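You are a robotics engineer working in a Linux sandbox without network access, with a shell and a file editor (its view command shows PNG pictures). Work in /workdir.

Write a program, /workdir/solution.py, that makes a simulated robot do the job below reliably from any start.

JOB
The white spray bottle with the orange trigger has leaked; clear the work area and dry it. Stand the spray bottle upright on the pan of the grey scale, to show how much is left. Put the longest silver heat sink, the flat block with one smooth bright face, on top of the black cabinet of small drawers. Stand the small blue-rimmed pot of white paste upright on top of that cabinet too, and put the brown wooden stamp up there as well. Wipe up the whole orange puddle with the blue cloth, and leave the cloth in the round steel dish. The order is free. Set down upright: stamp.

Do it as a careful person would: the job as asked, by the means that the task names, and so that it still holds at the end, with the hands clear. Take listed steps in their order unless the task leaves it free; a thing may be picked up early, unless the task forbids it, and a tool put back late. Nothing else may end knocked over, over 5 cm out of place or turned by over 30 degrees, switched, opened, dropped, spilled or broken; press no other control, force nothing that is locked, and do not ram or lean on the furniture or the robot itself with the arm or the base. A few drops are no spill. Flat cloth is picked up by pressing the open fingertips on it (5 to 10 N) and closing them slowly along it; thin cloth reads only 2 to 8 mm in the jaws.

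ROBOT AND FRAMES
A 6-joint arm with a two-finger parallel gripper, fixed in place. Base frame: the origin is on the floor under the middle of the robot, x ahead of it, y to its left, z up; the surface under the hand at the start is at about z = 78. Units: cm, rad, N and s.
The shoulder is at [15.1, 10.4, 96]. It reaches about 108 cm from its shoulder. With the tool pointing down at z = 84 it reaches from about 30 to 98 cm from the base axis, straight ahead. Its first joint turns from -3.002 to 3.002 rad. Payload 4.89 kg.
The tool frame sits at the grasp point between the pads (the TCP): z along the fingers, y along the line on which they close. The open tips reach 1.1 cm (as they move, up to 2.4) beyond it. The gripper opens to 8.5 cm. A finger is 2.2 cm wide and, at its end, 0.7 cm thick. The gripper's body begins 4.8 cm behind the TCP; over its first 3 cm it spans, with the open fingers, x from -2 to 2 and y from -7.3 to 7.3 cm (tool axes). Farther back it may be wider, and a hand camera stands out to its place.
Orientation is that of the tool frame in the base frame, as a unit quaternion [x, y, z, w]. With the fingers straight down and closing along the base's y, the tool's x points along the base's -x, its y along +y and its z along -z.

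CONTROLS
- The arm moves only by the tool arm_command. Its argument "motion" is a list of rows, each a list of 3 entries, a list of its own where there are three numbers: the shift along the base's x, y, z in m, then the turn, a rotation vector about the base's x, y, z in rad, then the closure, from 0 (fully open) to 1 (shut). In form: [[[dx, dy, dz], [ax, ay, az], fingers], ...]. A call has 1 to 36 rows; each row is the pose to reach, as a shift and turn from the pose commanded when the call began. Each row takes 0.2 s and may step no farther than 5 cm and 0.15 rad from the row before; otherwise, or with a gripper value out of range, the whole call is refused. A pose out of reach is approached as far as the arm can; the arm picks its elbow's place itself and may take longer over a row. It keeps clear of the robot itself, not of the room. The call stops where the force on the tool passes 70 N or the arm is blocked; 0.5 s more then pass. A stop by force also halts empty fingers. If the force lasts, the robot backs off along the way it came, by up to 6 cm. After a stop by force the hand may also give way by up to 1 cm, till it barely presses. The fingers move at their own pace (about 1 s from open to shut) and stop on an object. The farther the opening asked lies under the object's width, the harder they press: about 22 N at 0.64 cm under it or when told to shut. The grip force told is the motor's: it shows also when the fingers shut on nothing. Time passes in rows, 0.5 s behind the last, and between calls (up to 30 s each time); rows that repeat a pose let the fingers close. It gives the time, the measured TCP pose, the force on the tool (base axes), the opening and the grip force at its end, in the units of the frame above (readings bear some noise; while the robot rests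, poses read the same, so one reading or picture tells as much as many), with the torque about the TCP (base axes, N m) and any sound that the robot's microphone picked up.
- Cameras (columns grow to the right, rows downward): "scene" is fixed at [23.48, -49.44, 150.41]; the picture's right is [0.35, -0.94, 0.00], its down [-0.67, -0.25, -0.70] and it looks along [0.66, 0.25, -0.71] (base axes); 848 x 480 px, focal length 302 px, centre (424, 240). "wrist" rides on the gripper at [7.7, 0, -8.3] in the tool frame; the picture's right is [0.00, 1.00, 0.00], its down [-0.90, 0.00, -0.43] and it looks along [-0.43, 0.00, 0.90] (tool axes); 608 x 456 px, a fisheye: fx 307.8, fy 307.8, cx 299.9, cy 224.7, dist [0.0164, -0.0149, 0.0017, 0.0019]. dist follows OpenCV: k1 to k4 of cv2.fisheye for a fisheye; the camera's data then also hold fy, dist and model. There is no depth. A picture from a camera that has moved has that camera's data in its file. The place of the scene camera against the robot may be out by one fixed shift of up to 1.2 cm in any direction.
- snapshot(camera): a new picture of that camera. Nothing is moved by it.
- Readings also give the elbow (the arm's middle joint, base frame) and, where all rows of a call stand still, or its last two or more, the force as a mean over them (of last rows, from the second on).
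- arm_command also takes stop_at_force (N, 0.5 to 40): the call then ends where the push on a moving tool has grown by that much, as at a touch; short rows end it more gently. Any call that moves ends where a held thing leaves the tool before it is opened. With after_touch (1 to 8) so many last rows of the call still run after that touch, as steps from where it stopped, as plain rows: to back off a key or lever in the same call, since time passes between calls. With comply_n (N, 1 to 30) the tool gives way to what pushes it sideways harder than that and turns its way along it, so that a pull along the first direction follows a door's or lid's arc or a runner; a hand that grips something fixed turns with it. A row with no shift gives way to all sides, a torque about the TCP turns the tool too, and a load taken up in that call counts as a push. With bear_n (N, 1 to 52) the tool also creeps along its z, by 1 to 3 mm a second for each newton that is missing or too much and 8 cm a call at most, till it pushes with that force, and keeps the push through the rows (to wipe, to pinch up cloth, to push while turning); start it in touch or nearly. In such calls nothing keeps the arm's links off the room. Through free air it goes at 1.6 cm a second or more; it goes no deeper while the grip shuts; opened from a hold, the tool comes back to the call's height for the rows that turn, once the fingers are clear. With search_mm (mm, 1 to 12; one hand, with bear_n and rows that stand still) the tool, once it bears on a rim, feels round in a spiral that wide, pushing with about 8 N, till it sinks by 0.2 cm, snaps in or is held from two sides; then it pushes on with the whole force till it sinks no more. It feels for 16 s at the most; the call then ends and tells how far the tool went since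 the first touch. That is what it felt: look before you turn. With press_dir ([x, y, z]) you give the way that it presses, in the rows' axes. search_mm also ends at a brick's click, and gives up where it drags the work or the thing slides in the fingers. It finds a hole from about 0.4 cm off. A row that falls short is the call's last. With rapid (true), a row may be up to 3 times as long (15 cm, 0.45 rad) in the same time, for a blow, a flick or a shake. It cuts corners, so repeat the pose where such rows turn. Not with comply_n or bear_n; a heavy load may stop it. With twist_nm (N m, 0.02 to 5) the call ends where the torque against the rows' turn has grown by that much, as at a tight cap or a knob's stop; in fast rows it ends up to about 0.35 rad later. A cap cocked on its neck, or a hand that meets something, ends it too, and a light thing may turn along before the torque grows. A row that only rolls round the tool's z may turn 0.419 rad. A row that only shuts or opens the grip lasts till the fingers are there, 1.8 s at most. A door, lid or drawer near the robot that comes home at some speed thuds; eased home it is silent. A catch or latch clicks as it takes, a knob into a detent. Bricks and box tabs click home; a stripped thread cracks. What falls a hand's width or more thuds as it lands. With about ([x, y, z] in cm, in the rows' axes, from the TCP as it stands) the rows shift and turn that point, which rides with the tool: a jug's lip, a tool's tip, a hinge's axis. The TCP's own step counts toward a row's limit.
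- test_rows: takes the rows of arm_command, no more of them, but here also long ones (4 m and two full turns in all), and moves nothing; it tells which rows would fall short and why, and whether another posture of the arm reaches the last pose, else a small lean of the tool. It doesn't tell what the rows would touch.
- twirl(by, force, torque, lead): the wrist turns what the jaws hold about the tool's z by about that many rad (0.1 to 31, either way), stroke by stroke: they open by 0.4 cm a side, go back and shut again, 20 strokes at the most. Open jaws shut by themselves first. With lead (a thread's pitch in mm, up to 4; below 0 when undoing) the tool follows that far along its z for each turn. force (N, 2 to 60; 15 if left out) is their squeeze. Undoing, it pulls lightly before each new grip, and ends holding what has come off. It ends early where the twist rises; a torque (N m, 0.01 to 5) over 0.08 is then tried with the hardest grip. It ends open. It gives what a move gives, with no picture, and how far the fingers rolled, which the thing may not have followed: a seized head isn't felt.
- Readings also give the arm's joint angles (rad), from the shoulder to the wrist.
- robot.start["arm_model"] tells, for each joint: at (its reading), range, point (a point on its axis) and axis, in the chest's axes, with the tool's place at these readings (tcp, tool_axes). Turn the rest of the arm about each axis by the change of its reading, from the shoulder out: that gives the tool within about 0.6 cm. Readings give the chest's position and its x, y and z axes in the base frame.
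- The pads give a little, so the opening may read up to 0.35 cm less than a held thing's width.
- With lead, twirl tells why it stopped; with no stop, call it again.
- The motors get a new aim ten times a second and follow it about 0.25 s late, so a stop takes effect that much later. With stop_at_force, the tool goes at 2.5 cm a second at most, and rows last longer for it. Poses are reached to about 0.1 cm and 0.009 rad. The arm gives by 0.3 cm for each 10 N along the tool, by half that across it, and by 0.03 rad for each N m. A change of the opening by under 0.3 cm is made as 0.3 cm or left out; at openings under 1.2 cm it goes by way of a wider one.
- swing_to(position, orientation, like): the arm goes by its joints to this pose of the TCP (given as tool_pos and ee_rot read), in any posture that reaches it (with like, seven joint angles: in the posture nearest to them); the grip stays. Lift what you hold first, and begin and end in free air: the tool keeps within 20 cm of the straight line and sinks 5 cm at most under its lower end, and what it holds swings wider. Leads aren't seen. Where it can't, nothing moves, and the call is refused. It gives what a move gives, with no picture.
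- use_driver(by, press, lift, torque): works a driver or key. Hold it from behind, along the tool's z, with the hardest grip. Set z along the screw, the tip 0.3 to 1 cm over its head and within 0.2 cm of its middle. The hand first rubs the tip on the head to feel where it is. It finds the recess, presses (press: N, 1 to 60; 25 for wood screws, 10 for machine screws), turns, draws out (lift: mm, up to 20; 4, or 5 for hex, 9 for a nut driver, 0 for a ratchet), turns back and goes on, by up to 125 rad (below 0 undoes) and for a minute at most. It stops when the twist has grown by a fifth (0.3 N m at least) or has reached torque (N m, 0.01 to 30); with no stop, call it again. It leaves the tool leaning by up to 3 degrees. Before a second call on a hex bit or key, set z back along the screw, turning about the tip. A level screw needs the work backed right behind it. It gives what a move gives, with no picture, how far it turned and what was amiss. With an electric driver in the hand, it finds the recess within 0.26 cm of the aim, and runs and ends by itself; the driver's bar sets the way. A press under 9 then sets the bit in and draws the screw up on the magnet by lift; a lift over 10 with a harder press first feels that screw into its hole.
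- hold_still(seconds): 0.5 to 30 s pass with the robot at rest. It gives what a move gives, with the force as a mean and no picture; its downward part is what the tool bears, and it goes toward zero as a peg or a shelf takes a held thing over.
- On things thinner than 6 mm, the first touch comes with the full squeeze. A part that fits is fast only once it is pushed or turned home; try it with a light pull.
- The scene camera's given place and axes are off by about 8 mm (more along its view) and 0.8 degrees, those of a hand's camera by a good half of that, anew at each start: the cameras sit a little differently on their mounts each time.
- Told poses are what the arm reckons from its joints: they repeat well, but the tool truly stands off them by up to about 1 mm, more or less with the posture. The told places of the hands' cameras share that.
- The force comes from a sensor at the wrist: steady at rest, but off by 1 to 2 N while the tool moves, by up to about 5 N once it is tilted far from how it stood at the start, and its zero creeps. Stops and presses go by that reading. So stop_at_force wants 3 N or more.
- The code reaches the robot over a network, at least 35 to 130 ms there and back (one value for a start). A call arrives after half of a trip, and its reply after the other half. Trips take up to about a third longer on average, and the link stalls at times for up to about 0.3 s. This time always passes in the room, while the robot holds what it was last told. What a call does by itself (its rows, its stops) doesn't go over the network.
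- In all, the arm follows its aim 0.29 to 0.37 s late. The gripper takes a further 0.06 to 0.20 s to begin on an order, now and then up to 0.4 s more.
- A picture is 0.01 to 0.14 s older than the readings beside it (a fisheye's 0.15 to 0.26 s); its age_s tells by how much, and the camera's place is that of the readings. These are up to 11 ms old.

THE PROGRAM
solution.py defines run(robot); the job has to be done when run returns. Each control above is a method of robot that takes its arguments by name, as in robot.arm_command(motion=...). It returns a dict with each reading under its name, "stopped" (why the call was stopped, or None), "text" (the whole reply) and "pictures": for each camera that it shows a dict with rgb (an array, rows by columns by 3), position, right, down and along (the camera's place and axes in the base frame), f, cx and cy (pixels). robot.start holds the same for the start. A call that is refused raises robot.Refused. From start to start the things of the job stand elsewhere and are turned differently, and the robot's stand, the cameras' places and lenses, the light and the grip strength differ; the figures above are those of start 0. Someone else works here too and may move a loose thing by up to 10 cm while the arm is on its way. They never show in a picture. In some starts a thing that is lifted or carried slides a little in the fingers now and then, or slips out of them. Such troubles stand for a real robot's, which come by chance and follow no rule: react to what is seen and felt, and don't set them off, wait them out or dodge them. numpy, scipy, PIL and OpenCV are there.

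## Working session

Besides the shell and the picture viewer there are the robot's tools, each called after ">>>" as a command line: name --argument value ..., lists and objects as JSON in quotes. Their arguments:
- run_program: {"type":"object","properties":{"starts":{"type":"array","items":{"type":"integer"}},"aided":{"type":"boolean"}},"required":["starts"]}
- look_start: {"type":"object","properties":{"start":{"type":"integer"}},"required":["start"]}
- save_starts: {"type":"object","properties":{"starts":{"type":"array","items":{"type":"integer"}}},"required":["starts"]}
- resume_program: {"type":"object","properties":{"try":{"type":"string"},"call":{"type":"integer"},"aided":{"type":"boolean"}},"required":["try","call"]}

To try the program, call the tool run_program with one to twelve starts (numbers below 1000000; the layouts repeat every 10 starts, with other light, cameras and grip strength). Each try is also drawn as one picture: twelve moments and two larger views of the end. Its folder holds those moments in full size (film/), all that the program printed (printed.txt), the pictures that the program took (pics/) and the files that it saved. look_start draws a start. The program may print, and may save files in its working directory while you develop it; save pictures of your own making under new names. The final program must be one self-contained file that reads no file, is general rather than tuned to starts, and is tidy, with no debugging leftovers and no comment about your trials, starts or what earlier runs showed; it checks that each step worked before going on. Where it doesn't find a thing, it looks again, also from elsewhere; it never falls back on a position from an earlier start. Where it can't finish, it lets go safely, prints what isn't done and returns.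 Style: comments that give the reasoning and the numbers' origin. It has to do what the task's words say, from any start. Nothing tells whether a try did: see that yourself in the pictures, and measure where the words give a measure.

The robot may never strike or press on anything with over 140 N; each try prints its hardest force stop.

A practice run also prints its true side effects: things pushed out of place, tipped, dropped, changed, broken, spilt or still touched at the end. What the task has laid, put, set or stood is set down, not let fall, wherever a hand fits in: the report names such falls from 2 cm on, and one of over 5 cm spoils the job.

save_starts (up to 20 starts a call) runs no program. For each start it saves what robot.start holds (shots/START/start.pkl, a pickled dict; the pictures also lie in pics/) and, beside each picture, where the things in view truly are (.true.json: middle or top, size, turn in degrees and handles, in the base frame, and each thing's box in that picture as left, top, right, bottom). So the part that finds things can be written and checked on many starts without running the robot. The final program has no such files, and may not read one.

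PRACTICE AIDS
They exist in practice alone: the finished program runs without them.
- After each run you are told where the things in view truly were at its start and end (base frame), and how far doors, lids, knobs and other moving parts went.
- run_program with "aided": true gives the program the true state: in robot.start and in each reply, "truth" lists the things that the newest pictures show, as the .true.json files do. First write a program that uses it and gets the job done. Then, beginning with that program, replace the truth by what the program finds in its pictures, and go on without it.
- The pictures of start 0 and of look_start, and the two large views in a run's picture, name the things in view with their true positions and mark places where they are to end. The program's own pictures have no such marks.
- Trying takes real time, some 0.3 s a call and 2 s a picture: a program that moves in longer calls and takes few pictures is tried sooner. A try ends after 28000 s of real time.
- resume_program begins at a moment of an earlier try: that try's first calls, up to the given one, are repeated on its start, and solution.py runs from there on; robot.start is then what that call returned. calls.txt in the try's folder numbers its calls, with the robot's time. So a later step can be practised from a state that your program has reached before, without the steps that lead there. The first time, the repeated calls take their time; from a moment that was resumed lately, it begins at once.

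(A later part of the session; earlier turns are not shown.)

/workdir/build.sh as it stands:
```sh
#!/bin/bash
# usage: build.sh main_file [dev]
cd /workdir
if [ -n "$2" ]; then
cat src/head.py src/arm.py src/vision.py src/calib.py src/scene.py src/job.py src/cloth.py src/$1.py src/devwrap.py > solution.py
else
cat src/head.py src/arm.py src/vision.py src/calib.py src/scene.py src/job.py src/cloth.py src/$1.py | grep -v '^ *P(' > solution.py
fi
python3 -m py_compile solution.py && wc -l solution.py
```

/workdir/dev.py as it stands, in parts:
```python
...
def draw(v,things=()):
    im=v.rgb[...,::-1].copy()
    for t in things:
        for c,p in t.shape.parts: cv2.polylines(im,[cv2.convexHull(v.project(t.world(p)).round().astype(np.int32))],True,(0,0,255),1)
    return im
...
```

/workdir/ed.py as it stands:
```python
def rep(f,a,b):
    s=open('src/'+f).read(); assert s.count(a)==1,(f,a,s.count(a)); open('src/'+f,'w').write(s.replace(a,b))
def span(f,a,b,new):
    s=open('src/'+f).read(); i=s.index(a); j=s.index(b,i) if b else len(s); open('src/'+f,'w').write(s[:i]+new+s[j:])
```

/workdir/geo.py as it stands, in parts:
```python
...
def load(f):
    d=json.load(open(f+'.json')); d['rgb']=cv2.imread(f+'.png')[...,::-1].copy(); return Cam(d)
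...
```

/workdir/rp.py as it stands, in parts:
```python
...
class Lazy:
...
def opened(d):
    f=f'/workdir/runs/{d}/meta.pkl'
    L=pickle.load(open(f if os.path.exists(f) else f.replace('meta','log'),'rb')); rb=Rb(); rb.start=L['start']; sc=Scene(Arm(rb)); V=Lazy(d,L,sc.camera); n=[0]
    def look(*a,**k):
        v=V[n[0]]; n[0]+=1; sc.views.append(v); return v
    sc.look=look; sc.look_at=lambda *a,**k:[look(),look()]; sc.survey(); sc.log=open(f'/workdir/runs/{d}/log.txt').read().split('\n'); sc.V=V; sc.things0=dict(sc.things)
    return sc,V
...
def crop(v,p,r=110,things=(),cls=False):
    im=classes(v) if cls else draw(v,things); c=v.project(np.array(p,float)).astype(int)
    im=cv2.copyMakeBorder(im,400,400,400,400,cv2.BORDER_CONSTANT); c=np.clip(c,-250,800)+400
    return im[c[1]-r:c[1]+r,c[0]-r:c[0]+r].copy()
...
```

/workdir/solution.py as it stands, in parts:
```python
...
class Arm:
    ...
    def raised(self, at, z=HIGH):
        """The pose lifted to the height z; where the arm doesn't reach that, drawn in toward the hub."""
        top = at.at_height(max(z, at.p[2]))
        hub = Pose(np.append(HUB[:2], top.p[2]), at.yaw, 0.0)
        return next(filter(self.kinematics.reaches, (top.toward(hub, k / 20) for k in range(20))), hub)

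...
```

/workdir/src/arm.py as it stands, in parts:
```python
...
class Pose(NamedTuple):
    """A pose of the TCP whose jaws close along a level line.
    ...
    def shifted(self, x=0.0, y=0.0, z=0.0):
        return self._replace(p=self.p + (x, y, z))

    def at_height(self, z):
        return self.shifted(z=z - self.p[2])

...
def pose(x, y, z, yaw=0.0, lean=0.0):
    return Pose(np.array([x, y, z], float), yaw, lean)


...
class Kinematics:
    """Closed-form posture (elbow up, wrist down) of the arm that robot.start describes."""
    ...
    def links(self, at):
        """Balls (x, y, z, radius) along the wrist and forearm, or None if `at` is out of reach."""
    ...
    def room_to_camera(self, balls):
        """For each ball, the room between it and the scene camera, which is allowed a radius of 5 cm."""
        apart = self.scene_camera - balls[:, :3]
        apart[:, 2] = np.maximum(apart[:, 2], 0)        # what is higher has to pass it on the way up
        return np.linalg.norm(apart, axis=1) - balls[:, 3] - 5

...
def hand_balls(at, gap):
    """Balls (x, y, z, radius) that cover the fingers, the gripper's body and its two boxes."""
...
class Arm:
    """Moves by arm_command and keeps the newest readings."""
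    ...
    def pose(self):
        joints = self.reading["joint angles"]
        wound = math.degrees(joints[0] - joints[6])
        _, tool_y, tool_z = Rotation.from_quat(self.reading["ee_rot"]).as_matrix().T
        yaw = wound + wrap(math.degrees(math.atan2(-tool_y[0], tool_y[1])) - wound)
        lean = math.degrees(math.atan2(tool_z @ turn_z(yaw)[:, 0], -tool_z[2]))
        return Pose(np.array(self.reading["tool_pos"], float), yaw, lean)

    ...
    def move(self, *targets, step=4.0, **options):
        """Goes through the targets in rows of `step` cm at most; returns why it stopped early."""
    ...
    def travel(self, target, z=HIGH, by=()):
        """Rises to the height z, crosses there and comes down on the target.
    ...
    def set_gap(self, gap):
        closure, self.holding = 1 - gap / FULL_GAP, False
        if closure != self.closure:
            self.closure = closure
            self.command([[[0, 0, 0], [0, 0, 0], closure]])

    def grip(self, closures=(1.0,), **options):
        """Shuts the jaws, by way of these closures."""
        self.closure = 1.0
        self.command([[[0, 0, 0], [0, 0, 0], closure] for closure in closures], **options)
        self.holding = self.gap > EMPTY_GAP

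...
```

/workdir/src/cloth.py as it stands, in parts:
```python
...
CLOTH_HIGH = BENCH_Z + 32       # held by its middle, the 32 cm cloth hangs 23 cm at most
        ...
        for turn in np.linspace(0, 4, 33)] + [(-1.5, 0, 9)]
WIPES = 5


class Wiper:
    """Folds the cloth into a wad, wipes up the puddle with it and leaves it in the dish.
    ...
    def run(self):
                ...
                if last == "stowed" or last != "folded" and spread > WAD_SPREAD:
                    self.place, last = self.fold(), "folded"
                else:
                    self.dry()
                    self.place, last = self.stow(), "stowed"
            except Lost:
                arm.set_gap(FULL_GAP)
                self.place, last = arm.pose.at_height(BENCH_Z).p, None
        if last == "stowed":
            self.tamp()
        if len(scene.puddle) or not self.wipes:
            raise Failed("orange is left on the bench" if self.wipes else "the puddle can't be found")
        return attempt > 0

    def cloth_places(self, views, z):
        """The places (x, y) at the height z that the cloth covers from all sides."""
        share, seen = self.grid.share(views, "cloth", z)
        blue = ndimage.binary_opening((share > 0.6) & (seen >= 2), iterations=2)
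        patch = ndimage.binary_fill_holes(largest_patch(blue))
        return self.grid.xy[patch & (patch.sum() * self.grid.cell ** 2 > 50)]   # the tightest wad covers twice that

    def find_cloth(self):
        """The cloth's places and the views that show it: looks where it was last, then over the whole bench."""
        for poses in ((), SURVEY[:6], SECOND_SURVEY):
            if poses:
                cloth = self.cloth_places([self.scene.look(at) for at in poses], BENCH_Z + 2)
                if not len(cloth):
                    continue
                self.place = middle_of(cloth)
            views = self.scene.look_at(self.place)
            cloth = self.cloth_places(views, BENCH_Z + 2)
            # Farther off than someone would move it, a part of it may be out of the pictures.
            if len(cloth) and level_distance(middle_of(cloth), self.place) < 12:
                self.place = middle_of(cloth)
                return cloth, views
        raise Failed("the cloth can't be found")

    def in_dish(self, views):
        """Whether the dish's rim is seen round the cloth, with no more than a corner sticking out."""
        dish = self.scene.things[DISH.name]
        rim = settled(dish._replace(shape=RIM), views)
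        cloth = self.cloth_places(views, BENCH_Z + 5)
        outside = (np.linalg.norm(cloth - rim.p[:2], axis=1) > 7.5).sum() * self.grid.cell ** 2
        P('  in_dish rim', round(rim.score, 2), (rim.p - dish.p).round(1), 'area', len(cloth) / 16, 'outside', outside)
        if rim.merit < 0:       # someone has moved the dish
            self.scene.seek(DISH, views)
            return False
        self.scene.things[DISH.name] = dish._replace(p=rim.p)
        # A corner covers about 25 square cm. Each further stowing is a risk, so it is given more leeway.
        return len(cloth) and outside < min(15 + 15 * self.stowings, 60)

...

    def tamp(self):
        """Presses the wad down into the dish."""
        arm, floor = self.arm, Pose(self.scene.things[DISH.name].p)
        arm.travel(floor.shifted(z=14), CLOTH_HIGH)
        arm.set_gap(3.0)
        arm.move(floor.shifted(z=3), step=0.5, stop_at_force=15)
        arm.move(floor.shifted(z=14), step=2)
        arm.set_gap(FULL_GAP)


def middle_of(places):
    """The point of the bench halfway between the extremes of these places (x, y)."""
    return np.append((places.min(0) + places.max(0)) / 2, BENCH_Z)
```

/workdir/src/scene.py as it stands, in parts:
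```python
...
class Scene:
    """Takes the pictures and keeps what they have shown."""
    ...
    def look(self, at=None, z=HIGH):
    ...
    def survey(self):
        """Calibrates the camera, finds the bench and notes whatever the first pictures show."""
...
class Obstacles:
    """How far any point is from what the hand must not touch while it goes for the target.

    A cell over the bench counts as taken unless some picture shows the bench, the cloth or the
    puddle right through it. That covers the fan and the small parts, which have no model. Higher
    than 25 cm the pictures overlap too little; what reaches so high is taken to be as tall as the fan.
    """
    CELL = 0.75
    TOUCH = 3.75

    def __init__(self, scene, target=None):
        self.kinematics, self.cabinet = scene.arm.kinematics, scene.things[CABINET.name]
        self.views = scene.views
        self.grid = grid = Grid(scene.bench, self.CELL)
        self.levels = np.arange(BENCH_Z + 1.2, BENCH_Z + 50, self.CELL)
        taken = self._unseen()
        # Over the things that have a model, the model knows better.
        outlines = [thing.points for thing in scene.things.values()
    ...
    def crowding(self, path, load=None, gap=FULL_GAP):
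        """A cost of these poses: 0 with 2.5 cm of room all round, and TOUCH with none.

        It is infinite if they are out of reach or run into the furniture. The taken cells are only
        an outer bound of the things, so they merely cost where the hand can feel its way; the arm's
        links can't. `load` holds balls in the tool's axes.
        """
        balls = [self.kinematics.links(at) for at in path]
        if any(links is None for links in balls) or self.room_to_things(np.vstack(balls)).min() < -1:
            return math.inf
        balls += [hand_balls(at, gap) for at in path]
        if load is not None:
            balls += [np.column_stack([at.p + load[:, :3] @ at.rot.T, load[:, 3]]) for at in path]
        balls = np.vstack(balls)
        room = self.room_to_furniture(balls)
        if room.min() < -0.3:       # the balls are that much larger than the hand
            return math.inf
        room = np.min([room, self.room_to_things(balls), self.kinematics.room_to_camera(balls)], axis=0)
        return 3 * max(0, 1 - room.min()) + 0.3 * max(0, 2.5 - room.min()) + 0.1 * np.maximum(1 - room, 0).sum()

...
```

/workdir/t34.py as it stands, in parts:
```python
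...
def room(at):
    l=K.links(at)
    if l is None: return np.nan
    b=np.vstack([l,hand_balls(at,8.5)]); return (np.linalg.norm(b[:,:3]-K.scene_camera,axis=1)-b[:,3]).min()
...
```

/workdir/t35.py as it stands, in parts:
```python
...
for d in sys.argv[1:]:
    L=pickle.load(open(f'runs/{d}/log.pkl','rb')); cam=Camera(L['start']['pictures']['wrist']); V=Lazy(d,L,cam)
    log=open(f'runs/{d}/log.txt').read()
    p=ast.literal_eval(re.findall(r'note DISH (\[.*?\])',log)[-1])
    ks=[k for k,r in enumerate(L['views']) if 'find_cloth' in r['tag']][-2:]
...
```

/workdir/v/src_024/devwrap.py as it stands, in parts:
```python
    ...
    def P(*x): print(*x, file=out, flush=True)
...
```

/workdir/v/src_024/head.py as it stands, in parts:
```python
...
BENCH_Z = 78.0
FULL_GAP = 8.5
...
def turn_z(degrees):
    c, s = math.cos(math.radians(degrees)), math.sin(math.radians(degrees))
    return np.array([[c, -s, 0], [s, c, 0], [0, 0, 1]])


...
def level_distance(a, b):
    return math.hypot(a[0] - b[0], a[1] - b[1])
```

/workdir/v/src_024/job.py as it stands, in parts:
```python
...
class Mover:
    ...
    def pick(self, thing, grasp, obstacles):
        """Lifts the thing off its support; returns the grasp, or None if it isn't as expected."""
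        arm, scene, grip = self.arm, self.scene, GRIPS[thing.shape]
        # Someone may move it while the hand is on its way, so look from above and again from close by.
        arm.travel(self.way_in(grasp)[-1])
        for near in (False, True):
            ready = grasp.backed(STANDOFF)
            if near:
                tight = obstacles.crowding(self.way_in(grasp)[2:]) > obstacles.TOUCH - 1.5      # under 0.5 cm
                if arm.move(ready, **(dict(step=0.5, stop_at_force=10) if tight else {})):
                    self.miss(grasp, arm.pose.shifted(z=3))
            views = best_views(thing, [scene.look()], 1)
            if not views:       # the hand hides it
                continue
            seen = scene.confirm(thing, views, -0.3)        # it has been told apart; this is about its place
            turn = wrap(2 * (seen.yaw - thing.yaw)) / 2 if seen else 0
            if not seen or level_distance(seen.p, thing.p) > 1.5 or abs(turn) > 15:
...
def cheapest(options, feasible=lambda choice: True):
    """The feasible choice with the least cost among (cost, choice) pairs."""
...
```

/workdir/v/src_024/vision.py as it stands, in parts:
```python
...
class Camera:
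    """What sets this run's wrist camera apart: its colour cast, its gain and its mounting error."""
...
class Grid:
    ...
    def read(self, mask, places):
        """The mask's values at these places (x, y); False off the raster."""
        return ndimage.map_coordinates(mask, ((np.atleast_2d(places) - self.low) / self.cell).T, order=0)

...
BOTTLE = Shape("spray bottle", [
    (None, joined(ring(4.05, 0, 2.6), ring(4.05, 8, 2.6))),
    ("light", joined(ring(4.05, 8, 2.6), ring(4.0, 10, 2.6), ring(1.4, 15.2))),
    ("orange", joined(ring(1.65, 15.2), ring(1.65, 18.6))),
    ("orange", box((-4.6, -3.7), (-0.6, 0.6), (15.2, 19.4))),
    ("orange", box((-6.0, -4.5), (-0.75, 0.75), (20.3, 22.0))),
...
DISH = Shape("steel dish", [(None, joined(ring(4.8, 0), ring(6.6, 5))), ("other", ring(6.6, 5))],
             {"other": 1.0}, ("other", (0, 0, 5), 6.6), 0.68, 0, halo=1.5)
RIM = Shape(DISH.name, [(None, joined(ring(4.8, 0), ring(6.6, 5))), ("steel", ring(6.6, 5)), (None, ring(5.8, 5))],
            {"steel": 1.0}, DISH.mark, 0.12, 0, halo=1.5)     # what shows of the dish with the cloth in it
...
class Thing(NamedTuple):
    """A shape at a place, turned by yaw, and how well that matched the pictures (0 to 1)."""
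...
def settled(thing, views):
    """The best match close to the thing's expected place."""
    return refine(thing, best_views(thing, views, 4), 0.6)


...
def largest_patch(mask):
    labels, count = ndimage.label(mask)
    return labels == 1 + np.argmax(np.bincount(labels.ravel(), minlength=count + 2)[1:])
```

```bash
cd /workdir && cat src/exp5.py src/exp6.py; tail -3 runs/024_start124/calls.txt | cut -c1-200; for s in 122 124 130 131 125 127; do echo $s $(grep -n "in_dish" -B1 runs/024_start$s/log.txt | head -1) $(grep 'note DISH' runs/024_start$s/log.txt | tail -1); done; head -12 runs/024_start124/calls.txt | cut -c1-100
```

```text
def run(robot):
    v = KEYS.get(int(robot.start["pictures"]["wrist"]["rgb"].sum()), 1)
    arm = Arm(robot); scene = Scene(arm); P('VARIANT', v)
    T = {}
    def tr():
        for t in robot.snapshot(camera='wrist')['truth']: T[t['name']] = t
        return T
    arm.travel(pose(42, -30, HIGH)); tr(); arm.travel(pose(42, 30, HIGH)); tr()
    c = np.array(T['microfibre cloth']['centre']); c[2] = 78; d = np.array(T['steel dish']['centre']); d[2] = 78
    def cen():
        arm.move(arm.pose.at_height(105)); return np.append(tr()['microfibre cloth']['centre'][:2], 78)
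    def rel(tag, p=None):
        t = tr()['microfibre cloth']; p = arm.pose.p if p is None else p; b = np.array(t['corners']) - p
        P('REL', tag, 'gap', arm.gap, (t['centre'] - p).round(1).tolist(), (np.array(t['own_corners']) - p).round(0).astype(int).tolist(), 'box', b.min(0)[:2].round(), b.max(0)[:2].round())
    def pinch(p, yaw=0, z=104):
        at = Pose(np.array(p, float), yaw)
        arm.move(at.at_height(max(90, arm.pose.p[2])), at.shifted(z=9)); arm.move(at.shifted(z=6), step=1, stop_at_force=6) or arm.move(at, step=0.4, stop_at_force=6)
        cl = [0] * 2 + np.linspace(0.1, 1, 10).tolist() + [1] * 2
        arm.grip(cl, bear_n=8)
        arm.move(at.at_height(z), step=3)
    def spiral(r, top, low, turns):
        return [(r * math.cos(t) - 1, r * math.sin(t), top + (low - top) * t / (2 * np.pi * turns)) for t in np.arange(0, 2 * np.pi * turns + .01, np.pi / 4)]
    path = [[(-1.5, 0, 24), (-1.5, 0, 9)], spiral(5, 22, 12, 4) + [(-1.5, 0, 9)], [(8, 0, 24), (8, 0, 17), (-7, 0, 15), (-1.5, 0, 9)], spiral(4, 20, 11, 3) + [(-1, 0, 9)]][v]
    folds = 2 if v == 3 else 1; done = 0
    for _ in range(8):
        try:
            pinch(cen())
            if done < folds:
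                arm.move(*[Pose(c + p) for p in FOLD], step=2.5); arm.set_gap(8.5); done += 1; continue
            arm.move(Pose(c + (2, 0, 8)), step=3); arm.move(Pose(c + (2, 0, 0)), step=.4, stop_at_force=5)
            arm.move(*[Pose(np.array([c[0] + 2 * math.cos(t), c[1] + 2 * math.sin(t), arm.pose.p[2]])) for t in np.arange(0, 6.3, .8)], step=1.6, bear_n=8)
            arm.move(arm.pose.at_height(120), Pose(d + (path[0][0], 0, 42))); rel('over')
            arm.move(*[Pose(d + p) for p in path], step=3); rel('low', d)
            arm.move(Pose(d + (path[-1][0], 0, 3.5)), step=0.5, stop_at_force=10)
            arm.set_gap(6); break
        except Lost:
            P('LOST'); arm.set_gap(8.5)
    arm.move(arm.pose.at_height(92), Pose(d + (0, 0, 14)), step=2); rel('free', d)
    arm.set_gap(3); arm.move(Pose(d + (0, 0, 3)), step=.5, stop_at_force=15); arm.move(Pose(d + (0, 0, 13)), step=2); arm.set_gap(8.5)
    scene.look(Pose(d + (4, 0, 36)), 114); rel('end', d); P('DISH', T['steel dish']['centre'] - d)


KEYS = {63733695: 0, 65008098: 1, 73427100: 2, 72906219: 3, 80797003: 0, 70702860: 1, 76859926: 2, 79663969: 3, 56091653: 0, 75970155: 1, 61312748: 2, 78774818: 3}
def run(robot):
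    arm = Arm(robot)
    print(robot.start['text']); print(arm.pose, arm.reading['joint angles'])
    at = arm.pose
    for name, to in (('backed', at.backed(9)), ('up', at.shifted(z=9)), ('back lvl', at._replace(p=at.p - 9 * turn_z(at.yaw)[:, 0])), ('lean', at._replace(lean=at.lean - 20))):
        rows = [[((at.toward(to, s).p - at.p) / 100).tolist(), arm._turn_to(at.toward(to, s)).tolist(), 0.0] for s in (.2, .4, .6, .8, 1)]
        print(name, [arm.kinematics.reaches(at.toward(to, s)) for s in (0, .2, .4, .6, .8, 1)], robot.test_rows(motion=rows)['text'])
    print(arm.move(at.backed(9), step=2)); print(arm.reading['text']); print({k: v for k, v in arm.reading.items() if k not in ('pictures', 'text', 'truth')})
    print(arm.move(arm.pose.shifted(z=9), step=2)); print(arm.reading['text'])
    try:
        r = robot.swing_to(position=(arm.pose.p + (0, 0, 10)).tolist(), orientation=arm.reading['ee_rot']); print(r['text'])
    except robot.Refused as e: print('refused', e)
272 488.9 s arm_command
273 489.9 s hold_still
274 490.0 s snapshot
122 189-#189 view 42 look_at<find_cloth note DISH [31.6, -38.4, 78.0] 0 0.93
124 226-#233 view 55 look_at<find_cloth note DISH [45.3, -33.4, 78.0] 0 0.91
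130 189-#189 view 42 look_at<find_cloth note DISH [40.9, -34.0, 78.0] 0 0.91
131 189-#189 view 42 look_at<find_cloth note DISH [39.6, -41.6, 78.0] 0 0.84
125 263-#277 view 68 look_at<find_cloth note DISH [48.0, -44.0, 78.0] 0 0.93
127 189-#189 view 42 look_at<find_cloth note DISH [33.5, -41.8, 78.0] 0 0.89
1 1.9 s arm_command
2 2.9 s hold_still
3 3.0 s snapshot
4 5.4 s arm_command
5 6.5 s hold_still
6 6.5 s snapshot
7 8.8 s arm_command
8 9.8 s hold_still
9 9.9 s snapshot
10 11.8 s arm_command
11 12.8 s hold_still
12 12.9 s snapshot
```

```bash
cd /workdir && cp -r src v/src_025a && cat > src/exp7.py <<'E'
def overhang(self, views):
    dish = self.scene.things[DISH.name]
    rim = settled(dish._replace(shape=RIM), views)
    self.scene.things[DISH.name] = dish._replace(p=rim.p)
    share, seen = self.grid.share(views, "cloth", BENCH_Z + 5)
    out = largest_patch((share > 0.6) & (seen >= 2) & (abs(np.linalg.norm(self.grid.xy - rim.p[:2], axis=2) - 11.5) < 4))
    P('  rim', rim.p.round(1), round(rim.score, 2), 'flap', out.sum() / 16); print('rim', rim.p.round(1), round(rim.score, 2), 'flap', out.sum() / 16)
    return self.grid.xy[out]


def tuck(self, flap):
    arm, dish = self.arm, self.scene.things[DISH.name]
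    x, y = flap.mean(0) - dish.p[:2]
    heading = math.degrees(math.atan2(y, x))
    obstacles = Obstacles(self.scene, dish)
    paths = [[Pose(dish.p + turn_z(heading) @ offset, yaw) for offset in TUCK] for yaw in (heading - 180, heading, heading + 180)]
    path = cheapest((obstacles.crowding(path) + abs(path[0].yaw) / 200, path) for path in paths)
    print('heading', heading, 'yaw', path[0].yaw, [obstacles.crowding(path) for path in paths])
    arm.travel(path[0], CLOTH_HIGH)
    arm.move(path[1], step=0.5, stop_at_force=5)
    arm.grip()
    print('gap', arm.gap)
    self.scene.look()
    with contextlib.suppress(Lost):
        arm.move(*path[2:], step=1.5)
        self.scene.look()
        arm.move(path[-1].at_height(BENCH_Z + 3.5), step=0.5, stop_at_force=10)
    arm.set_gap(3.0)
    arm.move(arm.pose.at_height(BENCH_Z + 14), step=2)
    arm.set_gap(FULL_GAP)


TUCK = ((8.6, 0, 14), (8.6, 0, 4.6), (7.5, 0, 9), (4, 0, 11), (0, 0, 11))


def run(robot):
    arm = Arm(robot)
    robot.start["pictures"] = dict(robot.start.get("pictures", {}))
    scene = Scene(arm)
    scene.survey()
    w = Wiper(scene)
    for k in range(4):
        if DISH.name not in scene.things:
            scene.things[DISH.name] = Thing(DISH, w.place)
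        cloth, views = w.find_cloth()
        flap = overhang(w, views)
        if len(flap) / 16 < 6 or k == 3:
            break
        tuck(w, flap)
E
python3 - <<'E'
import re
s=open('/workdir/src/exp7.py').read()
s=s.replace('''    arm = Arm(robot)
    robot.start["pictures"] = dict(robot.start.get("pictures", {}))
''','''    print(list(robot.start), list(robot.start["pictures"]))
    robot.start["pictures"].setdefault("scene", dict(position=[6, -64, 150]))
    if "tool_pos" not in robot.start:
        robot.start.update({k: v for k, v in robot.hold_still(seconds=0.5).items() if k != "pictures"})
    arm = Arm(robot)
''')
open('/workdir/src/exp7.py','w').write(s)
E
./build.sh exp7 dev
```

```text
1618 solution.py
```

>>> resume_program --try "024_start124" --call 233

```text
start 124: the program ran to its end; ended at 516 s after 57 calls; force stops 0; side effects: none; picture: runs/025_start124/film.png
truly, at the start (base frame, cm): bench cleaner bottle middle [45.9, -17.8, 89.2], turned 80.0 degrees; parts scale pan top [71.8, -36.0, 79.8], turned -90.0 degrees; long heat sink middle [37.0, -13.2, 79.4], turned -97.0 degrees; small parts cabinet top top [94.0, 2.0, 108.0], turned -90.0 degrees; thermal paste pot middle [76.5, 16.9, 79.7], turned -55.0 degrees; rubber stamp middle [73.5, 34.5, 81.3], turned -90.0 degrees; microfibre cloth middle [48.1, 34.9, 78.3], its own corners [[31.6, 51.8, 78.3], [31.3, 19.5, 78.4], [63.6, 18.7, 78.3], [63.8, 50.9, 78.5]], 100% lying open; steel dish middle [45.0, -33.7, 80.5], turned -116.0 degrees; bench cleaner bottle trigger middle [45.4, -20.9, 96.0], turned to -0.0 degrees (shut 0.0, open 20.0)
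truly, at the end (base frame, cm): bench cleaner bottle middle [70.4, -36.0, 91.0], turned 0.0 degrees; long heat sink middle [93.7, 2.1, 109.4], turned -180.0 degrees; small parts cabinet top top [94.0, 2.0, 108.0], turned -90.0 degrees; thermal paste pot middle [93.3, -11.0, 109.7], turned -54.0 degrees; rubber stamp middle [93.0, 15.1, 111.3], turned -105.0 degrees; microfibre cloth middle [42.7, -33.6, 82.9], its own corners [[38.8, -33.3, 82.0], [47.0, -37.0, 78.8], [44.1, -34.7, 82.9], [47.6, -35.8, 81.1]], 13% lying open; steel dish middle [44.3, -33.5, 80.5], turned -115.0 degrees; bench cleaner bottle trigger middle [67.3, -36.0, 97.8], turned to -0.0 degrees (shut 0.0, open 20.0)
truly, parts that move: bench cleaner bottle trigger turns from 0 (shut) to 20 (open) degrees: -0 at the start, -0 to -0 on the way, -0 at the end; desk fan vanes turns from 0 (shut) to 180 (open) degrees: 0 at the start, 0 to 0 on the way, 0 at the end; top left small parts cabinet drawer slides from 0 (shut) to 125 (open) mm: 0 at the start, 0 to 0 on the way, 0 at the end; top second small parts cabinet drawer slides from 0 (shut) to 125 (open) mm: 0 at the start, 0 to 0 on the way, 0 at the end; second left small parts cabinet drawer slides from 0 (shut) to 125 (open) mm: 0 at the start, 0 to 0 on the way, 0 at the end; top third small parts cabinet drawer slides from 0 (shut) to 125 (open) mm: 0 at the start, 0 to 0 on the way, 0 at the end; top right small parts cabinet drawer slides from 0 (shut) to 125 (open) mm: 0 at the start, 0 to 0 on the way, 0 at the end; second third small parts cabinet drawer slides from 0 (shut) to 125 (open) mm: 0 at the start, 0 to 0 on the way, 0 at the end
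['stopped', 'text', 'time_s', 'tool_pos', 'ee_rot', 'force', 'ft_torque', 'finger_gap', 'grasp_force', 'joint angles', 'elbow', 'chest position', 'chest axes', 'taken', 'pictures', 'arm_model'] ['wrist']
rim [ 44.9 -33.9  78. ] 0.43 flap 24.75
heading 2.761069229952745 yaw 2.761069229952745 [np.float64(0.4328354898086439), np.float64(0.0), inf]
gap 1.35
rim [ 44.6 -33.5  78. ] 0.37 flap 2.8125
```

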